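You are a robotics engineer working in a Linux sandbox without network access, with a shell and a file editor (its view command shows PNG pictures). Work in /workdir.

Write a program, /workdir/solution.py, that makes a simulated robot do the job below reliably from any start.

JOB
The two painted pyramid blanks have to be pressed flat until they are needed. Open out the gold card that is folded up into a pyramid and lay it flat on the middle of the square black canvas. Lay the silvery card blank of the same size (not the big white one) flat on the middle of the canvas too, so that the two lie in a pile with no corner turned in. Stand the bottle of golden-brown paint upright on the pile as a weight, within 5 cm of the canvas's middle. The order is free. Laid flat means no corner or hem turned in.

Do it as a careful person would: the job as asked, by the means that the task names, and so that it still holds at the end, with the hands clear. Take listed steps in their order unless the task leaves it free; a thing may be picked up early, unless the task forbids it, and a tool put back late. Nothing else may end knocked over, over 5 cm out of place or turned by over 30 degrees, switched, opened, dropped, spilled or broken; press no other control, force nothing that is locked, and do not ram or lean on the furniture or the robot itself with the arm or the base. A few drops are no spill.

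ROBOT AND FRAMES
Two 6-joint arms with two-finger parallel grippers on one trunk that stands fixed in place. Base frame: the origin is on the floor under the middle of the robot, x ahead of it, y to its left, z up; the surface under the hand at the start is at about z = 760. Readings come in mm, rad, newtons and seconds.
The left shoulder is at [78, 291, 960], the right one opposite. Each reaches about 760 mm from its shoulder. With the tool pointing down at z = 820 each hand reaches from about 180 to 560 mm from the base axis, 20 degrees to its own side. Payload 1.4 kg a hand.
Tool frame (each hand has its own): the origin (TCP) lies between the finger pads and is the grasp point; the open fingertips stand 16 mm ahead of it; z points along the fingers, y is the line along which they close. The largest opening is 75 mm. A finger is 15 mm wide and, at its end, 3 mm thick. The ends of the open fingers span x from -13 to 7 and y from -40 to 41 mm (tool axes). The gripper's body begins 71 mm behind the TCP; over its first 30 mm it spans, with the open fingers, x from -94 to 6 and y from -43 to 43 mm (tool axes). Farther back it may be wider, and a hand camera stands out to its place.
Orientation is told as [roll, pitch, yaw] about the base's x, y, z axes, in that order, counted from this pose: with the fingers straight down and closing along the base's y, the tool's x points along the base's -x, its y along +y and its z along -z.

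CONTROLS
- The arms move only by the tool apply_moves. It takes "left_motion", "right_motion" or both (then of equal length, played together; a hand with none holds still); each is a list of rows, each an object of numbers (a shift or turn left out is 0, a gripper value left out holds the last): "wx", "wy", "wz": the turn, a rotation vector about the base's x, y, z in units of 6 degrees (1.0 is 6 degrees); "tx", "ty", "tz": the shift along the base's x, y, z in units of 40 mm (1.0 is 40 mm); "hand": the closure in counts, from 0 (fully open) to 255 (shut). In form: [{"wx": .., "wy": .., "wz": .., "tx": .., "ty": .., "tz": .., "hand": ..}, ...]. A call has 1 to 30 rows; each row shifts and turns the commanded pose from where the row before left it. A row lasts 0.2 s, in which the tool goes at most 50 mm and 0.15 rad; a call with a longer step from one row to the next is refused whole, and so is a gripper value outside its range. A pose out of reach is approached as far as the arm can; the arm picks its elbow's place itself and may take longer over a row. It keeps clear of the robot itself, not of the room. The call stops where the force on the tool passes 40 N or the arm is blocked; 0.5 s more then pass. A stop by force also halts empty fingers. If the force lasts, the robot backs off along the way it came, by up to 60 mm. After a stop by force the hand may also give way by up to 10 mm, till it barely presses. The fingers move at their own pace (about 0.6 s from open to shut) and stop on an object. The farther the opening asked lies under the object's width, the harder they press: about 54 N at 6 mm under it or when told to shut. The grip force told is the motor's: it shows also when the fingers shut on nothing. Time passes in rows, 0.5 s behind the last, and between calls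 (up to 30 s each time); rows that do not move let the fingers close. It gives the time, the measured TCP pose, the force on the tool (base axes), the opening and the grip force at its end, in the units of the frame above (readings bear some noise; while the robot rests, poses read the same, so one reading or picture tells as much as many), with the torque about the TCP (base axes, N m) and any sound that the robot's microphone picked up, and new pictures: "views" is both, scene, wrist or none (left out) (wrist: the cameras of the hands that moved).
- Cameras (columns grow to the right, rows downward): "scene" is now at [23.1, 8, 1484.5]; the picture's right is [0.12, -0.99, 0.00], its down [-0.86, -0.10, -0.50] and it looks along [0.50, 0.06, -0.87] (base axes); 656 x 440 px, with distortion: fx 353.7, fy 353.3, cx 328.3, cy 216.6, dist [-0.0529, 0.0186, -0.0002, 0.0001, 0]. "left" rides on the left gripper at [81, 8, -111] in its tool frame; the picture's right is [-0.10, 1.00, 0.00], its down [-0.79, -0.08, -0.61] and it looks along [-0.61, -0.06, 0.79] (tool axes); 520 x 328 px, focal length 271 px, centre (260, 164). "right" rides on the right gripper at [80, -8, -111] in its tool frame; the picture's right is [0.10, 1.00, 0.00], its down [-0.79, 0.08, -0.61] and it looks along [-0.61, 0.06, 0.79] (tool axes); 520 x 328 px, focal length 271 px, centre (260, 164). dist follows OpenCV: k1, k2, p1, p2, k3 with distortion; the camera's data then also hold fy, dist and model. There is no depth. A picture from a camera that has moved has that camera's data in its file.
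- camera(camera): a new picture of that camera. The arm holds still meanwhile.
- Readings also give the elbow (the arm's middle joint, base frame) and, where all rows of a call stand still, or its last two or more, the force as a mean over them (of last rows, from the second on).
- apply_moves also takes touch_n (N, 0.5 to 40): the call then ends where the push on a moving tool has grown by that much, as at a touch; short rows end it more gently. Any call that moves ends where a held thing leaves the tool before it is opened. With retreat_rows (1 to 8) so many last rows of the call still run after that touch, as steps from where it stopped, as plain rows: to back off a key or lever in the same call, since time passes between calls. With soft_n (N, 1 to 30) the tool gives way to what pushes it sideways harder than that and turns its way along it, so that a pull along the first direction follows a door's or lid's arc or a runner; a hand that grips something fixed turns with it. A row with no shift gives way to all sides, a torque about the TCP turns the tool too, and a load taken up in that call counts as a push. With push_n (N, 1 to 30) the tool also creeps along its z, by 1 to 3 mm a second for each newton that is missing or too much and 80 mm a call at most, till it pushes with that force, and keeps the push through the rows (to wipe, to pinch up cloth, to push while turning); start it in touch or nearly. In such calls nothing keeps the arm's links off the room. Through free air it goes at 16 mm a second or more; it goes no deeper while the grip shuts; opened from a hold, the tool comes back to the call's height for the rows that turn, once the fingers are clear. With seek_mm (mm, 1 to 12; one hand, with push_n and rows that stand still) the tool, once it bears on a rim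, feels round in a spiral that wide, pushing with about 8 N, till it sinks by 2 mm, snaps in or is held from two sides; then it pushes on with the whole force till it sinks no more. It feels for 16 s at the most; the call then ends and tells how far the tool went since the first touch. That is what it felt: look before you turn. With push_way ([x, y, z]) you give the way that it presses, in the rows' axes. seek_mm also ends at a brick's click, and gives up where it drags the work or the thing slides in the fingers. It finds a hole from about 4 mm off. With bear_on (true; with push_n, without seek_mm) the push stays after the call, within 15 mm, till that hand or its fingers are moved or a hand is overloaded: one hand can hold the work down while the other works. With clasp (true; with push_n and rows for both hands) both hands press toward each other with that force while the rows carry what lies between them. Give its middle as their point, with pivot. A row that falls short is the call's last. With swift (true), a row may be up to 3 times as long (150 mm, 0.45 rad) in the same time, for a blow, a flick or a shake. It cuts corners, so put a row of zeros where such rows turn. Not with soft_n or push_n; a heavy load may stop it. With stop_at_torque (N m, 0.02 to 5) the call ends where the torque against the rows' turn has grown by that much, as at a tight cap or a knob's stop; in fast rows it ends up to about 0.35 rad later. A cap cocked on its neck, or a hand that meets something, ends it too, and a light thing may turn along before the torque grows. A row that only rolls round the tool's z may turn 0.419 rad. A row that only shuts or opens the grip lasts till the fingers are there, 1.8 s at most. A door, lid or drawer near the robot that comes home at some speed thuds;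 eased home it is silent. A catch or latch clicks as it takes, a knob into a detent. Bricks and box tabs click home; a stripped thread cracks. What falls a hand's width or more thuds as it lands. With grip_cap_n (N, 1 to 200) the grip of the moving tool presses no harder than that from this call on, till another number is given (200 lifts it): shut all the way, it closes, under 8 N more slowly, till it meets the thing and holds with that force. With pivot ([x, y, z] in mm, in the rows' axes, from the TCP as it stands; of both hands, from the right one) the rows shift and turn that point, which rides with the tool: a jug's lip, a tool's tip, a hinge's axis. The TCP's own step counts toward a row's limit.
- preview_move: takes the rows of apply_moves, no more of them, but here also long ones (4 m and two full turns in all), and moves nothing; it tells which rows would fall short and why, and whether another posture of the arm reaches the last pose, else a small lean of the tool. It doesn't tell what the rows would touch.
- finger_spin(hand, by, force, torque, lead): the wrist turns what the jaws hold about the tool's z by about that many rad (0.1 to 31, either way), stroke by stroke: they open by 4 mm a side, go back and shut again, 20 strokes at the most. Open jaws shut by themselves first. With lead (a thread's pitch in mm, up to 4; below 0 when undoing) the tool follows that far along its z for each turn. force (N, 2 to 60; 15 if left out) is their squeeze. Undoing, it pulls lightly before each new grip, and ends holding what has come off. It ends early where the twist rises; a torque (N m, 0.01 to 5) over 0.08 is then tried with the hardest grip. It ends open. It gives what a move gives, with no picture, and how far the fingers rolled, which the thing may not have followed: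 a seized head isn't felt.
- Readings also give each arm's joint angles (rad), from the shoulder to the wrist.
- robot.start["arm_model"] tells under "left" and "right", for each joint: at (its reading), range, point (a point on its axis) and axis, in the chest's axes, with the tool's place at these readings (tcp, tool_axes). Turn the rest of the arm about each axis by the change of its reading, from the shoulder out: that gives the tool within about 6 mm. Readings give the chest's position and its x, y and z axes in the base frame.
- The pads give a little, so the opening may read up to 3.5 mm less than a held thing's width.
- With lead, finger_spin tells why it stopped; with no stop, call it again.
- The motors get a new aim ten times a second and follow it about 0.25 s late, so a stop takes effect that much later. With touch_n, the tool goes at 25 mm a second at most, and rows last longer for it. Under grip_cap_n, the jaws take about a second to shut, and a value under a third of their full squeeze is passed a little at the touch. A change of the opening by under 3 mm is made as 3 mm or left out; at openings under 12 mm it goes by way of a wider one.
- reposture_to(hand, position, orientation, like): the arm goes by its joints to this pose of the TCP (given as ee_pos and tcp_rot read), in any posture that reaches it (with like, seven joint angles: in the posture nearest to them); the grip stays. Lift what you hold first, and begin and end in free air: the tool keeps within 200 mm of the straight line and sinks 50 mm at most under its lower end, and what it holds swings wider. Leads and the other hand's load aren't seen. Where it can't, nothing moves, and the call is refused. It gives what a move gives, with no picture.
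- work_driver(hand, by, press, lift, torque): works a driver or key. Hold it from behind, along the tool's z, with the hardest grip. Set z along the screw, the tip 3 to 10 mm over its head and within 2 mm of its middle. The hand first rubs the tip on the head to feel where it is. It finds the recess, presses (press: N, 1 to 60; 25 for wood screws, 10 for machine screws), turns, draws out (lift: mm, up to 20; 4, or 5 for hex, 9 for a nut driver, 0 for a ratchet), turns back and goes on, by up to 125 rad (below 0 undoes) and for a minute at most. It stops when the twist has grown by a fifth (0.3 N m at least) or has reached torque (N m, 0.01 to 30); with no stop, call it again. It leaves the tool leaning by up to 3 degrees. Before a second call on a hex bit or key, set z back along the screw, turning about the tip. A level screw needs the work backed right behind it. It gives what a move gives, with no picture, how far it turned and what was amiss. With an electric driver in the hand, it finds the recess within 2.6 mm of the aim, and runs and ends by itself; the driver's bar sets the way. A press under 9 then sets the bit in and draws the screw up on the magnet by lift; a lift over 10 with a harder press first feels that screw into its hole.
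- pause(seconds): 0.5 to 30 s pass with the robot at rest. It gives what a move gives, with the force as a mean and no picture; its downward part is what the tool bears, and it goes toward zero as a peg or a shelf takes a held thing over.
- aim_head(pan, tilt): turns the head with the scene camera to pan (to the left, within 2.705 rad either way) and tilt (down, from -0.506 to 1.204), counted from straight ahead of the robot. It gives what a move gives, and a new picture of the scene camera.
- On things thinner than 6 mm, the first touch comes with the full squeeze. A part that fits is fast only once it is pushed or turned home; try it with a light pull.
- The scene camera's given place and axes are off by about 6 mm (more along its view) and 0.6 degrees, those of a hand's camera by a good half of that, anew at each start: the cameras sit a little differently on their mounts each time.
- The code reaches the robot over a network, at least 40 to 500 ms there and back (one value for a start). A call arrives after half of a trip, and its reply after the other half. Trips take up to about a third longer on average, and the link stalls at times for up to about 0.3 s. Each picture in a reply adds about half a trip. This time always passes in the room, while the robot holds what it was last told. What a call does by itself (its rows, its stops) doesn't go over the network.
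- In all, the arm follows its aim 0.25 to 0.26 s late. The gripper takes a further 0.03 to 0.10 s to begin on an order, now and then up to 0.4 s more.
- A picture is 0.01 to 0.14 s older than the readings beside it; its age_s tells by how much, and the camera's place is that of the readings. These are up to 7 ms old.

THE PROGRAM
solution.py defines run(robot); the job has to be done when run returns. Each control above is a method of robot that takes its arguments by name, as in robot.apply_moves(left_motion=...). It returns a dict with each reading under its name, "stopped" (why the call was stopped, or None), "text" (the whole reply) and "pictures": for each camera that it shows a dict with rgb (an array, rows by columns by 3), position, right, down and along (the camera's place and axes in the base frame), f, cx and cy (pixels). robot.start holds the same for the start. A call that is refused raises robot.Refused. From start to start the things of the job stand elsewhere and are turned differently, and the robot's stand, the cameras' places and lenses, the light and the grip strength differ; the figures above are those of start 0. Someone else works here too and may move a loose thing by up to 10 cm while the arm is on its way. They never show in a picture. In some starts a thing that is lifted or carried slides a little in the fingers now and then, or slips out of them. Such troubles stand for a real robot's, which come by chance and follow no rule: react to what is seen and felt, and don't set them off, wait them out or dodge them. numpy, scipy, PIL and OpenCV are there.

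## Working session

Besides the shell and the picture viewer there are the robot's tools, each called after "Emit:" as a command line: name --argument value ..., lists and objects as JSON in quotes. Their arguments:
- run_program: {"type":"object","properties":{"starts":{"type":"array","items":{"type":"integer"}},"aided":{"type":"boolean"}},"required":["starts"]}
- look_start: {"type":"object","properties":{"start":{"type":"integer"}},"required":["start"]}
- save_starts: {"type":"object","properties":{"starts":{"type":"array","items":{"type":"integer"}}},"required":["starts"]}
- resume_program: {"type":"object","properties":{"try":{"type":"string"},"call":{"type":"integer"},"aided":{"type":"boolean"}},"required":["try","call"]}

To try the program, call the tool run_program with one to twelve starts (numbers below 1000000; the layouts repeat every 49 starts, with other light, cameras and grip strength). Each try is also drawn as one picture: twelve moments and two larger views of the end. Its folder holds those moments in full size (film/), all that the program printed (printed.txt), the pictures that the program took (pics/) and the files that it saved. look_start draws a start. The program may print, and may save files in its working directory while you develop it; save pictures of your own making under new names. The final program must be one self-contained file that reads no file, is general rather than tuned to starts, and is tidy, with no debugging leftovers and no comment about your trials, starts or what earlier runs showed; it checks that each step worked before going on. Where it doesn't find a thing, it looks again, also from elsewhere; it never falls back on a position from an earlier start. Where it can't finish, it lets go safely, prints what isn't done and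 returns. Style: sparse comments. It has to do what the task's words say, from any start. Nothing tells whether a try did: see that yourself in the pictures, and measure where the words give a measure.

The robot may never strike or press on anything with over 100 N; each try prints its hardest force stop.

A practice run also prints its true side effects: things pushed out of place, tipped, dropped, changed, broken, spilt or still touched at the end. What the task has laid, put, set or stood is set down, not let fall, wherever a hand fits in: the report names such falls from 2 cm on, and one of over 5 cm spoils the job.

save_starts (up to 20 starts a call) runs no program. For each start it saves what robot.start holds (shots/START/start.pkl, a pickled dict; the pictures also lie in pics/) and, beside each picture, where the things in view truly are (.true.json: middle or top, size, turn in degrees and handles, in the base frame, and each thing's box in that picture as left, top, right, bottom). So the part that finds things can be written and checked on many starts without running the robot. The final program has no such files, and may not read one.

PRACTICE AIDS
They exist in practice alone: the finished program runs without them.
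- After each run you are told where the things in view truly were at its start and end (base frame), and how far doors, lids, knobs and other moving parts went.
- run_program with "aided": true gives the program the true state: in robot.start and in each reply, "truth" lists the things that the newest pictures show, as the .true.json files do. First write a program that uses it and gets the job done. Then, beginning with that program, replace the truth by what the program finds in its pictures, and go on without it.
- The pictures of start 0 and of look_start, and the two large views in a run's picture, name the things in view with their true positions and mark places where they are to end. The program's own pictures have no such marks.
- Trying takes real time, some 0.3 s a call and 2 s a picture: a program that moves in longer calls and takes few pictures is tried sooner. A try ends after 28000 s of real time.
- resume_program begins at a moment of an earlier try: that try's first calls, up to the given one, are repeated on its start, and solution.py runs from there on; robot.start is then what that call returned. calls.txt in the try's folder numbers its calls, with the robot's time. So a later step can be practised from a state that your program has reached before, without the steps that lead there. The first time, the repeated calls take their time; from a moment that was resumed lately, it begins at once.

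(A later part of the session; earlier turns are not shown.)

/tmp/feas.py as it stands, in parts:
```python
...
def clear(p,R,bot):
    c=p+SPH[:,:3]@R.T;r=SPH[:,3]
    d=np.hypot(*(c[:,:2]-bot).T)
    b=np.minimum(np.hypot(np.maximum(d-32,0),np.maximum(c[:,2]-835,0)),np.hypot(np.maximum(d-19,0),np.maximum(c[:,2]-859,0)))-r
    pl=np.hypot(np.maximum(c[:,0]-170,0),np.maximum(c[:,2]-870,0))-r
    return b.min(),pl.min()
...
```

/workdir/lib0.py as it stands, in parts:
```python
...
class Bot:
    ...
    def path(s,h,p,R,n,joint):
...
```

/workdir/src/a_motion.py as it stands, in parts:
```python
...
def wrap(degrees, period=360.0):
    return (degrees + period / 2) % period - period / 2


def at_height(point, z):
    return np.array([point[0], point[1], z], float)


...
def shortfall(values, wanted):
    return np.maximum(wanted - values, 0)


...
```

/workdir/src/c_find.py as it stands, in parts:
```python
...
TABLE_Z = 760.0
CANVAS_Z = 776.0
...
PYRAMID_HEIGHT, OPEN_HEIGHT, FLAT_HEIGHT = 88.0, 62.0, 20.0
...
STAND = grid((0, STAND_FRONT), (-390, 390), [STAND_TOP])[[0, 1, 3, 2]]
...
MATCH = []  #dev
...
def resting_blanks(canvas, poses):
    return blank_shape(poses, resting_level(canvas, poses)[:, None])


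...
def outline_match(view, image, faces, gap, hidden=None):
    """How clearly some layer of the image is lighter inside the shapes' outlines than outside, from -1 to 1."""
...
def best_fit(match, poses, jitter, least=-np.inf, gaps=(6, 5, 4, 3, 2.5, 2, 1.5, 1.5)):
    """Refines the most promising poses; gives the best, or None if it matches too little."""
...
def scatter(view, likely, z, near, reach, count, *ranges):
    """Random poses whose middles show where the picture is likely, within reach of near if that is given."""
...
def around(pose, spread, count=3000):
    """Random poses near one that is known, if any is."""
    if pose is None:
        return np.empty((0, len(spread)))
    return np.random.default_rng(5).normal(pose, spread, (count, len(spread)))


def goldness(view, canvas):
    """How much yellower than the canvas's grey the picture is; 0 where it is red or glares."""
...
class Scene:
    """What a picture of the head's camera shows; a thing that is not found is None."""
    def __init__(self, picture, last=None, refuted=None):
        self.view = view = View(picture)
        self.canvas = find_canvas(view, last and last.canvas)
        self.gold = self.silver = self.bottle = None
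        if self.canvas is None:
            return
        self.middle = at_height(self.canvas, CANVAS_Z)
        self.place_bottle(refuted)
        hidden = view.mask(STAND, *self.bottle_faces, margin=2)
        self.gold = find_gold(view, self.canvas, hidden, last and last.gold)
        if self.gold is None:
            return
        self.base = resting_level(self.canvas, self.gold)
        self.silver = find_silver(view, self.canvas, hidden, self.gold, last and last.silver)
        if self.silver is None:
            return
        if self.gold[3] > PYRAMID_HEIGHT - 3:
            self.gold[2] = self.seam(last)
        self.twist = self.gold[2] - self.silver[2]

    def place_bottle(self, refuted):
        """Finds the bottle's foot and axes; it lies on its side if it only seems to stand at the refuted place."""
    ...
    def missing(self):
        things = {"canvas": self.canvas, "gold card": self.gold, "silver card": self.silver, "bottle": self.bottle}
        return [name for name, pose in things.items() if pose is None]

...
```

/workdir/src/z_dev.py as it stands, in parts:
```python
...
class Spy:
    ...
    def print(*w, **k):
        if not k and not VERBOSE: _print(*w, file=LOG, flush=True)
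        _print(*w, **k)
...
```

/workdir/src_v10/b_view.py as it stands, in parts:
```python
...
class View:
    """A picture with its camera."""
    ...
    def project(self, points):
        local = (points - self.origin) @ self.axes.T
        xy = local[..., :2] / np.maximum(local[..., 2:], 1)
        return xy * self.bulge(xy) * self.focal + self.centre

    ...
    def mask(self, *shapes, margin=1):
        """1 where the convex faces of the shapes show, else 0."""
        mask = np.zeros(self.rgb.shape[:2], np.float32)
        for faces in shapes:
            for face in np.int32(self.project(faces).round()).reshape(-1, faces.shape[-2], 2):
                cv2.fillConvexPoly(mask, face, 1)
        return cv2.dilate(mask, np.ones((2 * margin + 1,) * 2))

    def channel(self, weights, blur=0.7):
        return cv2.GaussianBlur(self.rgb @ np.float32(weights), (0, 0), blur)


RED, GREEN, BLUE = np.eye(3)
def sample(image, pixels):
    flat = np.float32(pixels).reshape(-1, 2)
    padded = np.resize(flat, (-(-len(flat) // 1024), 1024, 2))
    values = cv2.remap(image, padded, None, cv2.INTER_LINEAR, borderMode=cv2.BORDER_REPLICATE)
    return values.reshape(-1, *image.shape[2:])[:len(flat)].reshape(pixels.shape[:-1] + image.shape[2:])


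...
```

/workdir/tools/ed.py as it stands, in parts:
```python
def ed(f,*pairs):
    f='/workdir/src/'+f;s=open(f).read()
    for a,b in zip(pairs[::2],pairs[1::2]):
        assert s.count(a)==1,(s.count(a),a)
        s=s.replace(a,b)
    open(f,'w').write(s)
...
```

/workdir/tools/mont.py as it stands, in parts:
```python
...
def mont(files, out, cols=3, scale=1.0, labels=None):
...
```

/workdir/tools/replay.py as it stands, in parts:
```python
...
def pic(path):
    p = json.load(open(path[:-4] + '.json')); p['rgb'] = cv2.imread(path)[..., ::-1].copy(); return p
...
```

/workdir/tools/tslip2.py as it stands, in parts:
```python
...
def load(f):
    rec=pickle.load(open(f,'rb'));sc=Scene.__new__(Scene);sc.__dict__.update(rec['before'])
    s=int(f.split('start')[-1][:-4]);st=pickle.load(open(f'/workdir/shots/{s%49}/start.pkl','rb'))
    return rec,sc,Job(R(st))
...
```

Emit:
resume_program --try "079_start391" --call 121 --aided true

```text
start 391: the program ran to its end; ended at 300 s after 37 calls; force stops 0; side effects: none; picture: runs/080_start391/film.png
truly, at the start (base frame, mm): folded gold pyramid middle [625.0, 260.0, 792.0], its own corners [[532.0, 179.0, 767.0], [539.0, 172.0, 767.0], [747.0, 227.0, 762.0], [599.0, 384.0, 762.0]], 73% lying open; middle of the canvas top [447.0, -100.0, 775.0], turned -15.0 degrees; top silver blank middle [590.0, 220.0, 764.0], its own corners [[759.0, 194.0, 764.0], [649.0, 381.0, 761.0], [461.0, 268.0, 767.0], [565.0, 82.0, 766.0]], 100% lying open; gold paint bottle middle [736.0, -203.0, 807.0], turned 180.0 degrees; black canvas panel middle [447.0, -100.0, 768.0], turned -15.0 degrees; big white pyramid blank middle [303.0, 353.0, 761.0], its own corners [[93.0, 367.0, 762.0], [231.0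, 138.0, 761.0], [474.0, 313.0, 764.0], [320.0, 525.0, 765.0]], 100% lying open
truly, at the end (base frame, mm): folded gold pyramid middle [454.0, -106.0, 777.0], its own corners [[380.0, 45.0, 778.0], [293.0, -152.0, 776.0], [490.0, -239.0, 782.0], [577.0, -42.0, 781.0]], 100% lying open; middle of the canvas top [447.0, -101.0, 775.0], turned -15.0 degrees; top silver blank middle [439.0, -107.0, 777.0], its own corners [[584.0, -198.0, 778.0], [558.0, 17.0, 777.0], [341.0, -12.0, 780.0], [362.0, -223.0, 778.0]], 100% lying open; gold paint bottle middle [439.0, -96.0, 824.0], turned -160.0 degrees; big white pyramid blank middle [303.0, 353.0, 761.0], its own corners [[93.0, 367.0, 762.0], [231.0, 138.0, 761.0], [474.0, 313.0, 764.0], [320.0, 525.0, 765.0]], 100% lying open; dish of white glue middle [64.0, 523.0, 774.0], turned 135.0 degrees
truly, parts that move: dial turns from 0 (shut) to 355 (open) degrees: 0 at the start, 0 to 0 on the way, 0 at the end; small spray bottle trigger turns from 0 (shut) to 20 (open) degrees: -0 at the start, -0 to -0 on the way, -0 at the end
Done.
```

```bash
cd /workdir && cat runs/080_start391/log.txt | cut -c1-190 | grep -v 'bottle tilt\|mount\|^cap\|^touch' | head -30
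```

```text
[4] LOOK can [ 445. -108.   76.] sil [10, 0, 7, 0] gold [-12, 9, 157, 24] bot [296, -104, 760] [0.88 0.89 0.88 0.73]
    TRUE can [ 447 -101] sil [14 -3] c10 az 8 top 20 open 1.0 gold [-10   6] c8 az 156 top 47 open 1.0 w [303 353] bot [ 289 -102] z 0.0 tilt 0
gold shift left stance -40 30 [ 2. -7.  9.] spot [40. 65.] cost [13. 12.] 0.59
bottle over 36.4 sag 14 22 true z 28.0 tilt 3 at [-28.  -8.]
[37] LOOK can [ 444. -108.   75.] sil [12, -1, 6, 0] gold [-11, 6, 156, 0] bot [-3, 6, 778] [0.88 0.73 0.72 0.81 0.73]
    TRUE can [ 447 -101] sil [15 -4] c10 az 7 top 20 open 1.0 gold [-12   4] c9 az 156 top 22 open 1.0 w [303 353] bot [-8  5] z 17.0 tilt 0
Done.
```

Emit:
resume_program --try "079_start391" --call 128 --aided true

```text
start 391: the program ran to its end; ended at 319 s after 43 calls; force stops 0; side effects: none; picture: runs/081_start391/film.png
truly, at the start (base frame, mm): folded gold pyramid middle [625.0, 260.0, 792.0], its own corners [[532.0, 179.0, 767.0], [539.0, 172.0, 767.0], [747.0, 227.0, 762.0], [599.0, 384.0, 762.0]], 73% lying open; middle of the canvas top [447.0, -100.0, 775.0], turned -15.0 degrees; top silver blank middle [590.0, 220.0, 764.0], its own corners [[759.0, 194.0, 764.0], [649.0, 381.0, 761.0], [461.0, 268.0, 767.0], [565.0, 82.0, 766.0]], 100% lying open; gold paint bottle middle [736.0, -203.0, 807.0], turned 180.0 degrees; black canvas panel middle [447.0, -100.0, 768.0], turned -15.0 degrees; big white pyramid blank middle [303.0, 353.0, 761.0], its own corners [[93.0, 367.0, 762.0], [231.0, 138.0, 761.0], [474.0, 313.0, 764.0], [320.0, 525.0, 765.0]], 100% lying open
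truly, at the end (base frame, mm): folded gold pyramid middle [454.0, -103.0, 777.0], its own corners [[379.0, 47.0, 778.0], [293.0, -151.0, 776.0], [490.0, -237.0, 782.0], [576.0, -40.0, 781.0]], 100% lying open; middle of the canvas top [447.0, -101.0, 775.0], turned -15.0 degrees; top silver blank middle [439.0, -106.0, 777.0], its own corners [[583.0, -198.0, 778.0], [560.0, 17.0, 777.0], [342.0, -9.0, 780.0], [360.0, -221.0, 778.0]], 100% lying open; gold paint bottle middle [438.0, -92.0, 824.0], turned -159.0 degrees; big white pyramid blank middle [303.0, 353.0, 761.0], its own corners [[93.0, 367.0, 762.0], [231.0, 138.0, 761.0], [474.0, 313.0, 764.0], [320.0, 525.0, 765.0]], 100% lying open; dish of white glue middle [64.0, 523.0, 774.0], turned 135.0 degrees
truly, parts that move: dial turns from 0 (shut) to 355 (open) degrees: 0 at the start, 0 to 0 on the way, 0 at the end; small spray bottle trigger turns from 0 (shut) to 20 (open) degrees: -0 at the start, -0 to -0 on the way, -0 at the end
Done.
```

```bash
cd /workdir && cat runs/081_start391/log.txt | cut -c1-190 | grep -v 'bottle tilt\|mount\|^cap\|^touch' | head -14; ps aux | grep -c tset.py; ls -la /tmp/new*.pkl
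```

```text
  STOP call 1 None ['right hand out of reach, approached as far as the arm can: row 1 (row 1: the arm would meet the other arm; short by 24.0 mm and 0.017 rad)']
[7] LOOK can [ 444. -108.   76.] sil [11, 1, 7, 0] gold [-14, 10, 157, 22] bot [296, -104, 760] [0.88 0.89 0.88 0.73]
    TRUE can [ 447 -101] sil [14 -1] c9 az 7 top 20 open 1.0 gold [-12   9] c6 az 157 top 45 open 1.0 w [303 353] bot [ 289 -102] z 0.0 tilt 0
gold shift left stance -40 30 [ 0. -7. 11.] spot [38. 67.] cost [13. 12.] 0.54
bottle over 36.4 sag 14 4 true z 46.0 tilt 3 at [-20.   3.]
[43] LOOK can [ 444. -108.   75.] sil [12, -1, 6, 0] gold [-11, 8, 157, 0] bot [-4, 10, 778] [0.87 0.73 0.72 0.81 0.71]
    TRUE can [ 447 -101] sil [15 -3] c9 az 6 top 20 open 1.0 gold [-13   6] c7 az 156 top 22 open 1.0 w [303 353] bot [-9  9] z 17.0 tilt 0
Done.
1
-rw-r--r-- 1 agent agent 284608 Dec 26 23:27 /tmp/new0.pkl
-rw-r--r-- 1 agent agent 265136 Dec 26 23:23 /tmp/new1.pkl
```

```bash
cd /workdir; cat > /tmp/cmp.py <<'E'
import pickle,numpy as np,sys
sys.path.insert(0,'/workdir/src')
from a_motion import wrap
np.set_printoptions(suppress=True,precision=1,linewidth=200)
L=lambda n:{r[0]:r for p in (0,1) for r in pickle.load(open(f'/tmp/{n}{p}.pkl','rb'))}
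O,N=L('old'),L('new'); print(len(O),len(N))
def err(r):
    i,run,tag,c,g,s,tc,tg,ts,m,top=r
    if c is None: return [999]*5
    off=c[:2]-tc[:2]
    eg=[999,999,999] if g is None else [np.linalg.norm(g[:2]-off-tg[:2]),abs(wrap(g[2]-tg[2])),g[3]-tg[3]]
    es=[999,999] if s is None else [np.linalg.norm(s[:2]-off-ts[:2]),abs(wrap(s[2]-ts[2]))]
    return eg+es
K=[k for k in O if k in N and O[k][10]<800]
for name,D in (('old',O),('new',N)):
    E=np.array([err(D[k]) for k in K]); sv=np.array([D[k][2]=='survey' for k in K])
    for lab,m in (('survey',sv),('other',~sv)):
        e=E[m]; print(name,lab,len(e),'p50',np.percentile(abs(e),50,0),'p95',np.percentile(abs(e),95,0),'bad gold',((e[:,0]>30)|(e[:,1]>25)).sum(),'bad h',(abs(e[:,2])>20).sum(),'bad sil',((e[:,3]>30)|(e[:,4]>25)).sum())
for k in K:
    a,b=np.array(err(O[k])),np.array(err(N[k]))
    bad=lambda e:(e[0]>30 or e[1]>25 or e[3]>30 or e[4]>25 or abs(e[2])>22)
    if N[k][2]=='survey' and bad(b): print(k,N[k][1],'old',a.round(),'new',b.round(),np.round(N[k][9],2).tolist(),'h',round(N[k][7][3]))
E
python /tmp/cmp.py
```

```text
1230 1230
old survey 827 p50 [3.5 0.5 1.5 2.8 0.6] p95 [  9.3   2.5   4.8 999.  999. ] bad gold 1 bad h 11 bad sil 93
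old other 62 p50 [6.9 1.9 2.2 3.7 1.6] p95 [13.1  3.4  3.2  9.   2.9] bad gold 0 bad h 0 bad sil 0
new survey 827 p50 [2.9 0.5 1.8 2.4 0.5] p95 [  8.4   2.3  14.6 999.  999. ] bad gold 5 bad h 13 bad sil 62
new other 62 p50 [6.6 1.5 2.  3.6 1.5] p95 [11.7  3.5  2.8  8.4  2.8] bad gold 0 bad h 0 bad sil 0
171 026_start110 old [7. 0. 2. 5. 1.] new [47. 27. 56.  4.  1.] [0.44, 0.6] h 32
320 034_start108 old [  7.   5. -25.   6.   0.] new [  7.   4. -26.   6.   0.] [0.61, 0.64] h 26
321 034_start108 old [  6.   5. -25.   6.   0.] new [  5.   5. -26.   6.   0.] [0.61, 0.64] h 26
322 034_start108 old [  7.   5. -26.   3.   0.] new [  5.   5. -26.   3.   0.] [0.61, 0.64] h 26
324 034_start108 old [  8.   2. -31.   1.   1.] new [  6.   5. -31.   1.   1.] [0.55, 0.64] h 31
331 034_start108 old [  7.   5. -37.   3.   1.] new [  8.   5. -38.   3.   0.] [0.58, 0.64] h 42
332 034_start108 old [  2.   2. -39.   3.   0.] new [  3.   5. -37.   3.   0.] [0.65, 0.58] h 42
882 058_start110 old [5. 0. 1. 2. 0.] new [  6.   3. -23.   3.   0.] [0.49, 0.66] h 35
1099 064_start244 old [8. 4. 6. 3. 0.] new [  5. 115.   3.   2.   0.] [0.67, 0.78] h 82
56 024_start60 old [5. 5. 3. 3. 0.] new [  4. 115.   2.   3.   0.] [0.69, 0.82] h 82
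353 034_start115 old [1. 0. 0. 3. 1.] new [ 2. 92. -9.  3.  0.] [0.54, 0.61] h 29
354 034_start115 old [ 2.  0. -2.  1.  0.] new [ 7. 89. 22.  6.  1.] [0.48, 0.61] h 2
953 060_start342 old [  4.   1.   5. 999. 999.] new [ 3.  1.  2. 41. 20.] [0.89, 0.47] h 8
954 060_start342 old [ 3.  1.  4. 42. 19.] new [ 2.  1.  3. 44. 18.] [0.9, 0.52] h 8
956 060_start342 old [  4.   1.  -5. 999. 999.] new [  3.   1.  -3. 999. 999.] [0.95, 0.3] h 5
957 060_start342 old [  3.   1.  -1. 999. 999.] new [  2.   1.  -3. 999. 999.] [0.96, 0.31] h 5
958 060_start342 old [  4.   1.  -1. 999. 999.] new [  3.   1.  -2. 999. 999.] [0.95, 0.26] h 5
959 060_start342 old [  4.   1.  -5. 999. 999.] new [  3.   2.  -1. 999. 999.] [0.95, 0.3] h 5
960 060_start342 old [  2.   1.  -0. 999. 999.] new [  2.   1.  -2. 999. 999.] [0.96, 0.31] h 5
961 060_start342 old [  3.   1.  -1. 999. 999.] new [  2.   2.   2. 999. 999.] [0.95, 0.26] h 5
962 060_start342 old [  4.   1.  -0. 999. 999.] new [  2.   2.  -1. 999. 999.] [0.95, 0.3] h 5
963 060_start342 old [  3.   1.  -1. 999. 999.] new [  2.   1.  -3. 999. 999.] [0.95, 0.3] h 5
964 060_start342 old [  3.   1.  -1. 999. 999.] new [  2.   2.  -0. 999. 999.] [0.96, 0.3] h 5
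965 060_start342 old [  4.   1.  -5. 999. 999.] new [  3.   1.  -1. 999. 999.] [0.95, 0.3] h 5
966 060_start342 old [  3.   1.  -2. 999. 999.] new [  2.   1.  -3. 999. 999.] [0.95, 0.31] h 5
967 060_start342 old [  4.   1.  -2. 999. 999.] new [  3.   1.  -1. 999. 999.] [0.96, 0.26] h 5
968 060_start342 old [  4.   1.  -1. 999. 999.] new [  3.   2.  -3. 999. 999.] [0.95, 0.3] h 5
969 060_start342 old [  3.   1.  -1. 999. 999.] new [  2.   1.  -4. 999. 999.] [0.95, 0.31] h 5
970 060_start342 old [  4.   1.  -2. 999. 999.] new [  3.   2.  -2. 999. 999.] [0.95, 0.26] h 5
971 060_start342 old [  4.   1.  -1. 999. 999.] new [  3.   2.  -3. 999. 999.] [0.95, 0.3] h 5
972 060_start342 old [  3.   1.  -0. 999. 999.] new [  2.   1.  -3. 999. 999.] [0.95, 0.31] h 5
973 060_start342 old [  4.   1.  -1. 999. 999.] new [  2.   1.  -2. 999. 999.] [0.96, 0.3] h 5
974 060_start342 old [  4.   1.  -1. 999. 999.] new [  3.   1.  -3. 999. 999.] [0.96, 0.3] h 5
975 060_start342 old [  3.   1.  -0. 999. 999.] new [  2.   1.  -3. 999. 999.] [0.95, 0.3] h 5
976 060_start342 old [  4.   1.  -5. 999. 999.] new [  2.   1.  -2. 999. 999.] [0.95, 0.27] h 5
977 060_start342 old [  4.   1.  -1. 999. 999.] new [  2.   1.  -1. 999. 999.] [0.95, 0.3] h 5
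978 060_start342 old [  3.   1.  -2. 999. 999.] new [  2.   1.  -3. 999. 999.] [0.95, 0.3] h 5
979 060_start342 old [  4.   1.  -0. 999. 999.] new [  3.   2.  -2. 999. 999.] [0.95, 0.27] h 5
980 060_start342 old [  4.   1.  -0. 999. 999.] new [  3.   2.  -3. 999. 999.] [0.96, 0.3] h 5
981 060_start342 old [  3.   1.   0. 999. 999.] new [  2.   1.  -3. 999. 999.] [0.95, 0.31] h 5
982 060_start342 old [  4.   1.  -1. 999. 999.] new [  3.   2.   0. 999. 999.] [0.95, 0.26] h 5
983 060_start342 old [  4.   1.  -1. 999. 999.] new [  3.   1.  -2. 999. 999.] [0.95, 0.3] h 5
984 060_start342 old [  3.   1.  -1. 999. 999.] new [  2.   1.  -4. 999. 999.] [0.95, 0.3] h 5
985 060_start342 old [  4.   1.  -5. 999. 999.] new [  2.   1.  -5. 999. 999.] [0.95, 0.26] h 5
1021 061_start391 old [ 21.   1. -50.  13.   1.] new [ 17.   1. -50.  15.   1.] [0.72, 0.75] h 50
1022 061_start391 old [ 13.   1. -50.   5.   1.] new [  7.   1. -50.   3.   1.] [0.72, 0.76] h 50
1024 061_start391 old [  7.   0. -23.   1.   0.] new [  7.   1. -23.   2.   0.] [0.75, 0.63] h 23
1054 063_start244 old [  1.   1.  -1. 999. 999.] new [  2.   1. -16. 999. 999.] [0.91, 0.4] h 16
1055 063_start244 old [  0.   1.   1. 999. 999.] new [  2.   1. -16. 999. 999.] [0.92, 0.42] h 16
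1056 063_start244 old [  2.   1.  -2. 999. 999.] new [  2.   1. -16. 999. 999.] [0.92, 0.39] h 16
1057 063_start244 old [  1.   1.  -0. 999. 999.] new [  1.   1. -16. 999. 999.] [0.92, 0.41] h 16
1058 063_start244 old [  1.   1.  -1. 999. 999.] new [  3.   1. -15. 999. 999.] [0.92, 0.41] h 16
1059 063_start244 old [  2.   0.  -1. 999. 999.] new [  2.   1. -15. 999. 999.] [0.92, 0.42] h 16
1060 063_start244 old [  1.   1.  -1. 999. 999.] new [  2.   1. -16. 999. 999.] [0.92, 0.4] h 16
1061 063_start244 old [  2.   1.   0. 999. 999.] new [  3.   1. -16. 999. 999.] [0.91, 0.41] h 16
1062 063_start244 old [  2.   1.  -2. 999. 999.] new [  2.   1. -16. 999. 999.] [0.92, 0.42] h 16
1063 063_start244 old [  1.   1.  -0. 999. 999.] new [  2.   1. -16. 999. 999.] [0.92, 0.4] h 16
1064 063_start244 old [  0.   1.   1. 999. 999.] new [  2.   1. -16. 999. 999.] [0.92, 0.41] h 16
1065 063_start244 old [  2.   0.  -1. 999. 999.] new [  2.   1. -16. 999. 999.] [0.91, 0.42] h 16
1066 063_start244 old [  1.   1.  -1. 999. 999.] new [  2.   1. -16. 999. 999.] [0.92, 0.4] h 16
1067 063_start244 old [  1.   1.  -0. 999. 999.] new [  3.   1. -16. 999. 999.] [0.91, 0.42] h 16
1068 063_start244 old [  3.   1.  -1. 999. 999.] new [  3.   1. -16. 999. 999.] [0.91, 0.42] h 16
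1069 063_start244 old [  1.   1.  -1. 999. 999.] new [  1.   1. -16. 999. 999.] [0.92, 0.41] h 16
1070 063_start244 old [  1.   1.   0. 999. 999.] new [  3.   1. -15. 999. 999.] [0.92, 0.4] h 16
1071 063_start244 old [  2.   1.  -1. 999. 999.] new [  2.   1.  -5. 999. 999.] [0.91, 0.42] h 16
1072 063_start244 old [  1.   1.  -1. 999. 999.] new [  2.   1. -16. 999. 999.] [0.92, 0.4] h 16
1073 063_start244 old [  1.   1.   0. 999. 999.] new [  3.   1. -16. 999. 999.] [0.91, 0.41] h 16
1074 063_start244 old [  3.   1.  -1. 999. 999.] new [  2.   1. -16. 999. 999.] [0.92, 0.42] h 16
1075 063_start244 old [  2.   1.  -1. 999. 999.] new [  1.   1. -16. 999. 999.] [0.91, 0.4] h 16
1076 063_start244 old [  1.   1.   0. 999. 999.] new [  3.   1. -15. 999. 999.] [0.91, 0.42] h 16
1077 063_start244 old [  2.   1.  -1. 999. 999.] new [  2.   1. -15. 999. 999.] [0.92, 0.42] h 16
1078 063_start244 old [  1.   1.  -1. 999. 999.] new [  2.   1. -16. 999. 999.] [0.91, 0.41] h 16
1079 063_start244 old [  2.   1.  -0. 999. 999.] new [  3.   1. -16. 999. 999.] [0.92, 0.41] h 16
1080 063_start244 old [  3.   1.  -1. 999. 999.] new [  2.   1. -16. 999. 999.] [0.92, 0.42] h 16
1081 063_start244 old [  1.   1.  -1. 999. 999.] new [  2.   1. -16. 999. 999.] [0.91, 0.4] h 16
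1082 063_start244 old [  1.   1.  -0. 999. 999.] new [  3.   1. -16. 999. 999.] [0.92, 0.43] h 16
1083 063_start244 old [  3.   0.  -1. 999. 999.] new [  2.   1. -16. 999. 999.] [0.92, 0.42] h 16
```

```bash
cd /workdir && diff <(sed -n '/^def find_gold/,/^def seam_dark/p' src_v10/c_find.py) /dev/null | cut -c3-; sed -n '/^class Scene/,/def place_bottle/p' src_v10/c_find.py; grep -n "def seam" -A14 src_v10/c_find.py | tail -16; cat > /tmp/show.py <<'E'
from replay import *
from mont import mont
S=pickle.load(open('view/set.pkl','rb'))
L=lambda n:{r[0]:r for p in (0,1) for r in pickle.load(open(f'/tmp/{n}{p}.pkl','rb'))}
N=L('new'); ims=[]
for i in map(int,sys.argv[1:]):
    run,tag,p,T=S[i]; p=dict(p,rgb=cv2.imdecode(p['rgb'],1)); v=View(p); r=N[i]
    c=np.int32(v.project(at_height(r[3],776))); box=np.s_[max(c[1]-85,0):c[1]+75,c[0]-90:c[0]+90]
    ims+=[p['rgb'][box][...,::-1].copy(),cv2.cvtColor(np.uint8(np.clip(goldness(v,r[3])*50,0,255))[box],cv2.COLOR_GRAY2BGR)]
mont(ims,'view/a.png',4,2,['']*len(ims))
E
PYTHONPATH=$PYTHONPATH:tools python /tmp/show.py 171 882 353 354; python - <<'E'
import pickle,numpy as np,collections
L=lambda n:{r[0]:r for p in (0,1) for r in pickle.load(open(f'/tmp/{n}{p}.pkl','rb'))}
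O,N=L('old'),L('new')
c=collections.defaultdict(list)
for k in N:
    if N[k][4] is None or O[k][4] is None or N[k][10]>800 or N[k][1].startswith('06'): continue
    a,b=O[k][4][3]-O[k][7][3],N[k][4][3]-N[k][7][3]
    if abs(a)>9 or abs(b)>9: c[N[k][1]].append((k,round(N[k][7][3]),round(a),round(b)))
for r in c: print(r,c[r])
E
```

```text
15d0
def find_gold(view, base, hidden, last=None):
    """The gold blank's pose, or None."""
    gold = np.minimum(view.channel(GREEN - BLUE, 1.0), np.maximum(view.channel(GREEN - 0.6 * RED, 1.0), 0)) / 18
    image = gold + np.clip((view.channel(GREEN) - 110) / 120, 0, 0.4)

    def match(poses, gap):
        closed_again = last is not None and last[3] < OPEN_HEIGHT and poses[:, 3] > OPEN_HEIGHT
        return outline_match(view, image, blank_shape(poses, base), gap, hidden) - 0.15 * closed_again

    poses = scatter(view, cv2.dilate(gold, np.ones((9, 9))) > 0.5, base + 40, None, 0, 30000, (0, 360), (0, 100))
    pose = best_fit(match, np.r_[poses, around(last, (20, 20, 8, 25))], (6, 6, 4, 6), 0.4)
    return pose if pose is None else np.r_[pose[:3], np.clip(pose[3], 0, PYRAMID_HEIGHT)]


def seam_darkness(view, pose, az, base):
class Scene:
    """What a picture of the head's camera shows; a thing that is not found is None."""

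    def __init__(self, picture, last=None, refuted=None):
        self.view = view = View(picture)
        self.canvas = find_canvas(view, last and last.canvas)
        self.gold = self.silver = self.bottle = None
        if self.canvas is None:
            return
        self.middle, self.base = at_height(self.canvas, CANVAS_Z), TABLE_Z + 3
        self.place_bottle(refuted)
        hidden = view.mask(STAND, *self.bottle_faces, margin=2)
        self.gold = find_gold(view, self.base, hidden, last and last.gold)
        if self.gold is not None and self.surface(self.gold) > TABLE_Z:
            self.base = CANVAS_Z + 3
            self.gold = find_gold(view, self.base, hidden, self.gold)
        if self.gold is not None:
            self.silver = find_silver(view, self.base, hidden, self.gold, last and last.silver)
        if self.silver is not None and self.gold[3] > PYRAMID_HEIGHT - 3:
            self.gold[2] = self.seam(last)

    def place_bottle(self, refuted):
--
298:    def seam(self, last):
299-        """The way to the open ridge of the closed pyramid, whose outline does not tell it."""
300-        ridges = self.gold[2] + np.array([0, 120, 240])
301-        if last is not None:
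302-            return min(ridges, key=lambda az: abs(wrap(az - self.silver[2] - last.gold[2] + last.silver[2])))
303-        darkness = [seam_darkness(self.view, self.gold, az, self.base) for az in ridges]
304-        facing = azimuth(self.view.origin[:2] - self.gold[:2])
305-        return ridges[np.argmax(darkness - abs(wrap(ridges - facing)) / 8)]
306-
307-    def miss(self, blank):
308-        """The way from a blank's middle, which lies between its apex and its centre of area, to the canvas's."""
309-        return at_height(self.middle - at_height(blank, 0) + APEX_OFFSET * heading(blank[2]), 0)
310-
311-    def pile(self):
312-        return blank_shape(np.array([self.gold, self.silver]), self.base).reshape(6, 3, 3)
026_start110 [(171, 32, 2, 56)]
034_start108 [(317, 19, -13, -19), (318, 24, -22, -22), (320, 26, -25, -26), (321, 26, -25, -26), (322, 26, -26, -26), (324, 31, -31, -31), (328, 36, -36, -36), (329, 36, -32, -34), (331, 42, -37, -38), (332, 42, -39, -37)]
038_start120 [(432, 28, 0, -11)]
038_start129 [(543, 22, 0, -11)]
044_start137 [(705, 34, -1, -12)]
058_start110 [(882, 35, 1, -23), (886, 2, 12, -2)]
025_start72 [(98, 23, -1, -9)]
034_start115 [(353, 29, 0, -9), (354, 2, -2, 22)]
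038_start128 [(528, 77, 11, 4)]
058_start101 [(871, 77, 11, 11)]
```

View /workdir/view/a.png

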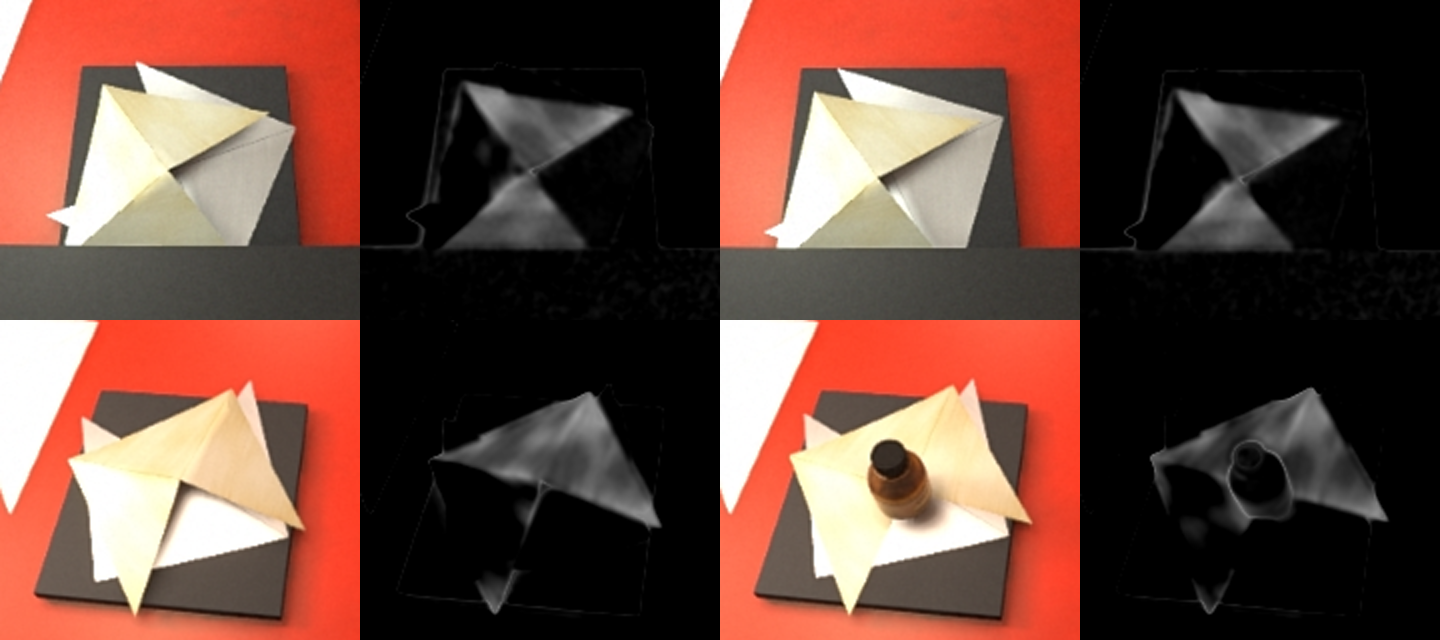

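```bash
cd /workdir && ls runs/070_start234/pics | grep -c scene.png; cat > /tmp/tg.py <<'E'
import os; os.environ['OMP_NUM_THREADS']=os.environ['OPENBLAS_NUM_THREADS']='1'
from replay import *
cv2.setNumThreads(1)
S=pickle.load(open('view/set.pkl','rb'))
L=lambda n:{r[0]:r for p in (0,1) for r in pickle.load(open(f'/tmp/{n}{p}.pkl','rb'))}
O,N=L('old'),L('new')
hard=[k for k in sorted(N) if N[k][2]=='survey' and N[k][10]<800 and N[k][4] is not None and O[k][4] is not None and N[k][1][:9] not in('034_start108'[:9]+'x',) and N[k][1]!='034_start108' and not N[k][1].startswith('06') and min(N[k][9][0],O[k][9][0])<0.62]
part=int(sys.argv[1]); hard=hard[part::2]
def fg(view,canvas,hidden,last,var):
    gold=goldness(view,canvas); lum=np.clip((view.channel(GREEN)-110)/120,0,0.4)
    old=np.minimum(view.channel(GREEN-BLUE,1.0),np.maximum(view.channel(GREEN-0.6*RED,1.0),0))/18
    image={'old':old+lum,'both':np.dstack([old+lum,gold+lum]),'mean':(old+gold)/2+lum,'new':gold+lum}[var]
    def match(poses,gap):
        faces=resting_blanks(canvas,poses)
        paleness=shortfall(sample(gold,view.project(faces.mean(2))).max(1),1)
        closed_again=last is not None and last[3]<OPEN_HEIGHT and poses[:,3]>OPEN_HEIGHT
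        return outline_match(view,image,faces,gap,hidden)-0.3*paleness-0.15*closed_again
    likely=cv2.dilate(cv2.blur(gold,(5,5)),np.ones((13,13)))>1
    poses=scatter(view,likely,TABLE_Z+50,None,0,30000,(0,360),(0,100))
    pose=best_fit(match,np.r_[poses,around(last,(20,20,8,25))],(6,6,4,6),0.0)
    return np.r_[pose[:3],np.clip(pose[3],0,PYRAMID_HEIGHT)],MATCH[-1]
def hid(v,i):
    s=Scene.__new__(Scene); s.view=v; s.canvas=N[i][3]; s.middle=at_height(s.canvas,CANVAS_Z)
    C=pickle.load(open(f'view/cache/{i}.pkl','rb')); fb=c_find.find_bottle
    c_find.find_bottle=lambda v,*a:C.get(('b',)+tuple(x for x in a if np.isscalar(x))) if ('b',)+tuple(x for x in a if np.isscalar(x)) in C else fb(v,*a)
    s.place_bottle(None); c_find.find_bottle=fb
    return v.mask(STAND,*s.bottle_faces,margin=2)
if __name__=='__main__':
  out={}
  for i in hard:
    run,tag,p,T=S[i]; v=View(dict(p,rgb=cv2.imdecode(p['rgb'],1))); r=N[i]; h=hid(v,i)
    prev=[k for k in range(i-1,max(i-4,-1),-1) if k in O and O[k][1]==run and O[k][2]=='survey' and O[k][4] is not None]
    last=O[prev[0]][4] if prev else None
    out[i]={}
    for var in ('old','both','mean'):
        g,sc=fg(v,r[3],h,last,var); tg=r[7]; off=r[3][:2]-r[6][:2]
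        out[i][var]=[np.linalg.norm(g[:2]-off-tg[:2]),abs(wrap(g[2]-tg[2],120 if tg[3]>80 else 360)),g[3]-tg[3],sc]
    pickle.dump(out,open(f'/tmp/tg{part}.pkl','wb'))
  print(len(hard))
E
export PYTHONPATH=$PYTHONPATH:tools; time (python /tmp/tg.py 0 & python /tmp/tg.py 1; wait); python - <<'E'
import pickle,numpy as np
np.set_printoptions(suppress=True,precision=2,linewidth=200)
D={**pickle.load(open('/tmp/tg0.pkl','rb')),**pickle.load(open('/tmp/tg1.pkl','rb'))}
for v in ('old','both','mean'):
    E=np.array([D[i][v] for i in D]); print(v,np.percentile(abs(E),[50,90,100],0).tolist(),'minscore',np.sort(E[:,3])[:4],[(i,np.round(D[i][v],1).tolist()) for i in D if D[i][v][0]>15 or D[i][v][1]>10 or abs(D[i][v][2])>11])
E
```

```text
23
38
38
old [[3.661913538505419, 0.4968731588232913, 1.6655268522458913, 0.5726908147335052], [7.306789930877897, 2.121123187558382, 3.937464145719833, 0.6330834925174713], [17.09458290043576, 8.679343248501254, 11.90277432057674, 0.8544102907180786]] minscore [0.41 0.43 0.44 0.48] [(96, [17.1, 3.5, 4.5, 0.4]), (871, [13.5, 8.7, 11.2, 0.6]), (886, [4.8, 0.4, 11.9, 0.6])]
both [[4.2744768908215, 0.4404073197768241, 1.25, 0.7598317265510559], [7.185976034215814, 1.7599182293882905, 4.66595044455525, 0.8125251233577728], [74.851119299582, 133.1759054392325, 56.25, 0.8683761954307556]] minscore [0.53 0.56 0.58 0.58] [(171, [74.4, 133.2, 56.2, 0.5]), (225, [74.9, 133.1, 54.9, 0.6]), (174, [3.1, 0.3, 15.1, 0.6]), (871, [19.7, 7.4, 11.2, 0.7])]
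mean [[4.225092672655546, 0.3994451714696652, 1.2484069420438217, 0.6325138509273529], [6.630029790540821, 1.7992663780593716, 4.054090359210772, 0.7189717292785645], [19.416599247654183, 7.404629355250677, 11.609607555265455, 0.784509003162384]] minscore [0.51 0.52 0.54 0.55] [(174, [4.6, 0.2, 11.6, 0.6]), (871, [19.4, 7.4, 11.2, 0.6])]
real	0m46.587s
user	1m29.233s
sys	0m1.484s
```

```bash
cd /workdir && python - <<'E'
import pickle,numpy as np
np.set_printoptions(suppress=True,precision=1,linewidth=200)
L=lambda n:{r[0]:r for p in (0,1) for r in pickle.load(open(f'/tmp/{n}{p}.pkl','rb'))}
O,N=L('old'),L('new')
for k in (1096,1097,1098,1099,54,55,56): print(k,N[k][1:3],N[k][4],N[k][5],'true',N[k][7],'old',O[k][4])
E
```

```text
1096 ('064_start207', 'survey') [ 477.8 -123.3  228.8    0. ] [ 498.4 -106.6   31.     0. ] true [ 476.4 -128.1 -131.7    2.5] old [ 477.9 -124.   588.4    0. ]
1097 ('064_start244', 'survey') [625.7 255.9 222.2  87.6] [607.1 224.   29.7   0. ] true [ 628.1  263.2 -136.6   86.5] old [625.6 256.7 222.1  88. ]
1098 ('064_start244', 'draw_silver') [472.1 -32.4 241.9  82.9] [456.5 -75.8  49.4   0. ] true [ 476.2  -24.8 -117.5   81.8] old [466.9 -25.9 237.8  88. ]
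1099 ('064_start244', 'survey') [466.8 -48.   -1.5  84.6] [449.9 -97.9  50.2   0. ] true [ 471.8  -43.5 -116.3   82. ] old [464.4 -44.7 239.6  87.6]
54 ('024_start60', 'survey') [563.6 340.  223.   87.6] [543.1 307.5  30.    0. ] true [ 557.3  333.6 -136.7   86.5] old [563.5 341.6 222.2  88. ]
55 ('024_start60', 'draw_silver') [504.1 -26.7 240.9  87.9] [ 487.4 -110.3   29.7    0. ] true [ 508.1  -41.5 -116.3   81.8] old [504.8 -27.1 600.9  88. ]
56 ('024_start60', 'survey') [503.3 -36.   -1.4  84.3] [ 471.4 -111.2   28.5    0. ] true [ 500.7  -40.4 -116.2   82.5] old [502.2 -34.8 599.2  85.9]
```

```bash
cd /workdir && python - <<'E'
import sys; sys.path.insert(0,'tools')
from ed import ed, cut
f='c_find.py'
ed(f,"""    image = gold + np.clip((view.channel(GREEN) - 110) / 120, 0, 0.4)
""","""    tinge = np.minimum(view.channel(GREEN - BLUE, 1.0), np.maximum(view.channel(GREEN - 0.6 * RED, 1.0), 0)) / 18
    image = (gold + tinge) / 2 + np.clip((view.channel(GREEN) - 110) / 120, 0, 0.4)
""","if self.gold[3] > PYRAMID_HEIGHT - 3:","if self.gold[3] > PYRAMID_HEIGHT - 14:")
E
cp -r src /tmp/src_t && rm -rf src_t && cp -r src src_t && (nohup python tools/tset.py src_t /tmp/new0.pkl 2 0 >/dev/null 2>&1 &) ; cat > /tmp/r234.py <<'E'
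from replay import *
last=None
for f in sorted(glob.glob('runs/070_start234/pics/*scene.png'))[:7]:
    MATCH.clear(); s=Scene(pic(f),last); print(f[-13:],s.gold,s.silver,np.round(MATCH[-2:],2).tolist())
    if not s.missing(): last=s
E
PYTHONPATH=$PYTHONPATH:tools python /tmp/r234.py;  python build.py; (nohup python tools/tset.py src_t /tmp/new1.pkl 2 1 >/dev/null 2>&1 &)
```

```text
000_scene.png None None [0.6200000047683716, 0.23000000417232513]
002_scene.png [737.6 154.5 176.9  88. ] [699.3 146.  345.5   0. ] [0.7799999713897705, 0.7400000095367432]
003_scene.png [737.6 154.7 176.9  87.6] [700.  145.3 346.1   0. ] [0.78, 0.84]
051_scene.png [734.4 157.3 176.1  87.6] [718.2 148.5 345.5   0. ] [0.75, 0.69]
056_scene.png [383.3  36.2 234.5  87.5] [375.8  -2.6  41.4   0. ] [0.6, 0.74]
061_scene.png [387.2  35.6 237.6  85.7] [374.8  -0.5  40.6   0. ] [0.61, 0.85]
062_scene.png [386.9  35.6 237.8  85.6] [374.9  -1.   41.    0. ] [0.61, 0.85]
```

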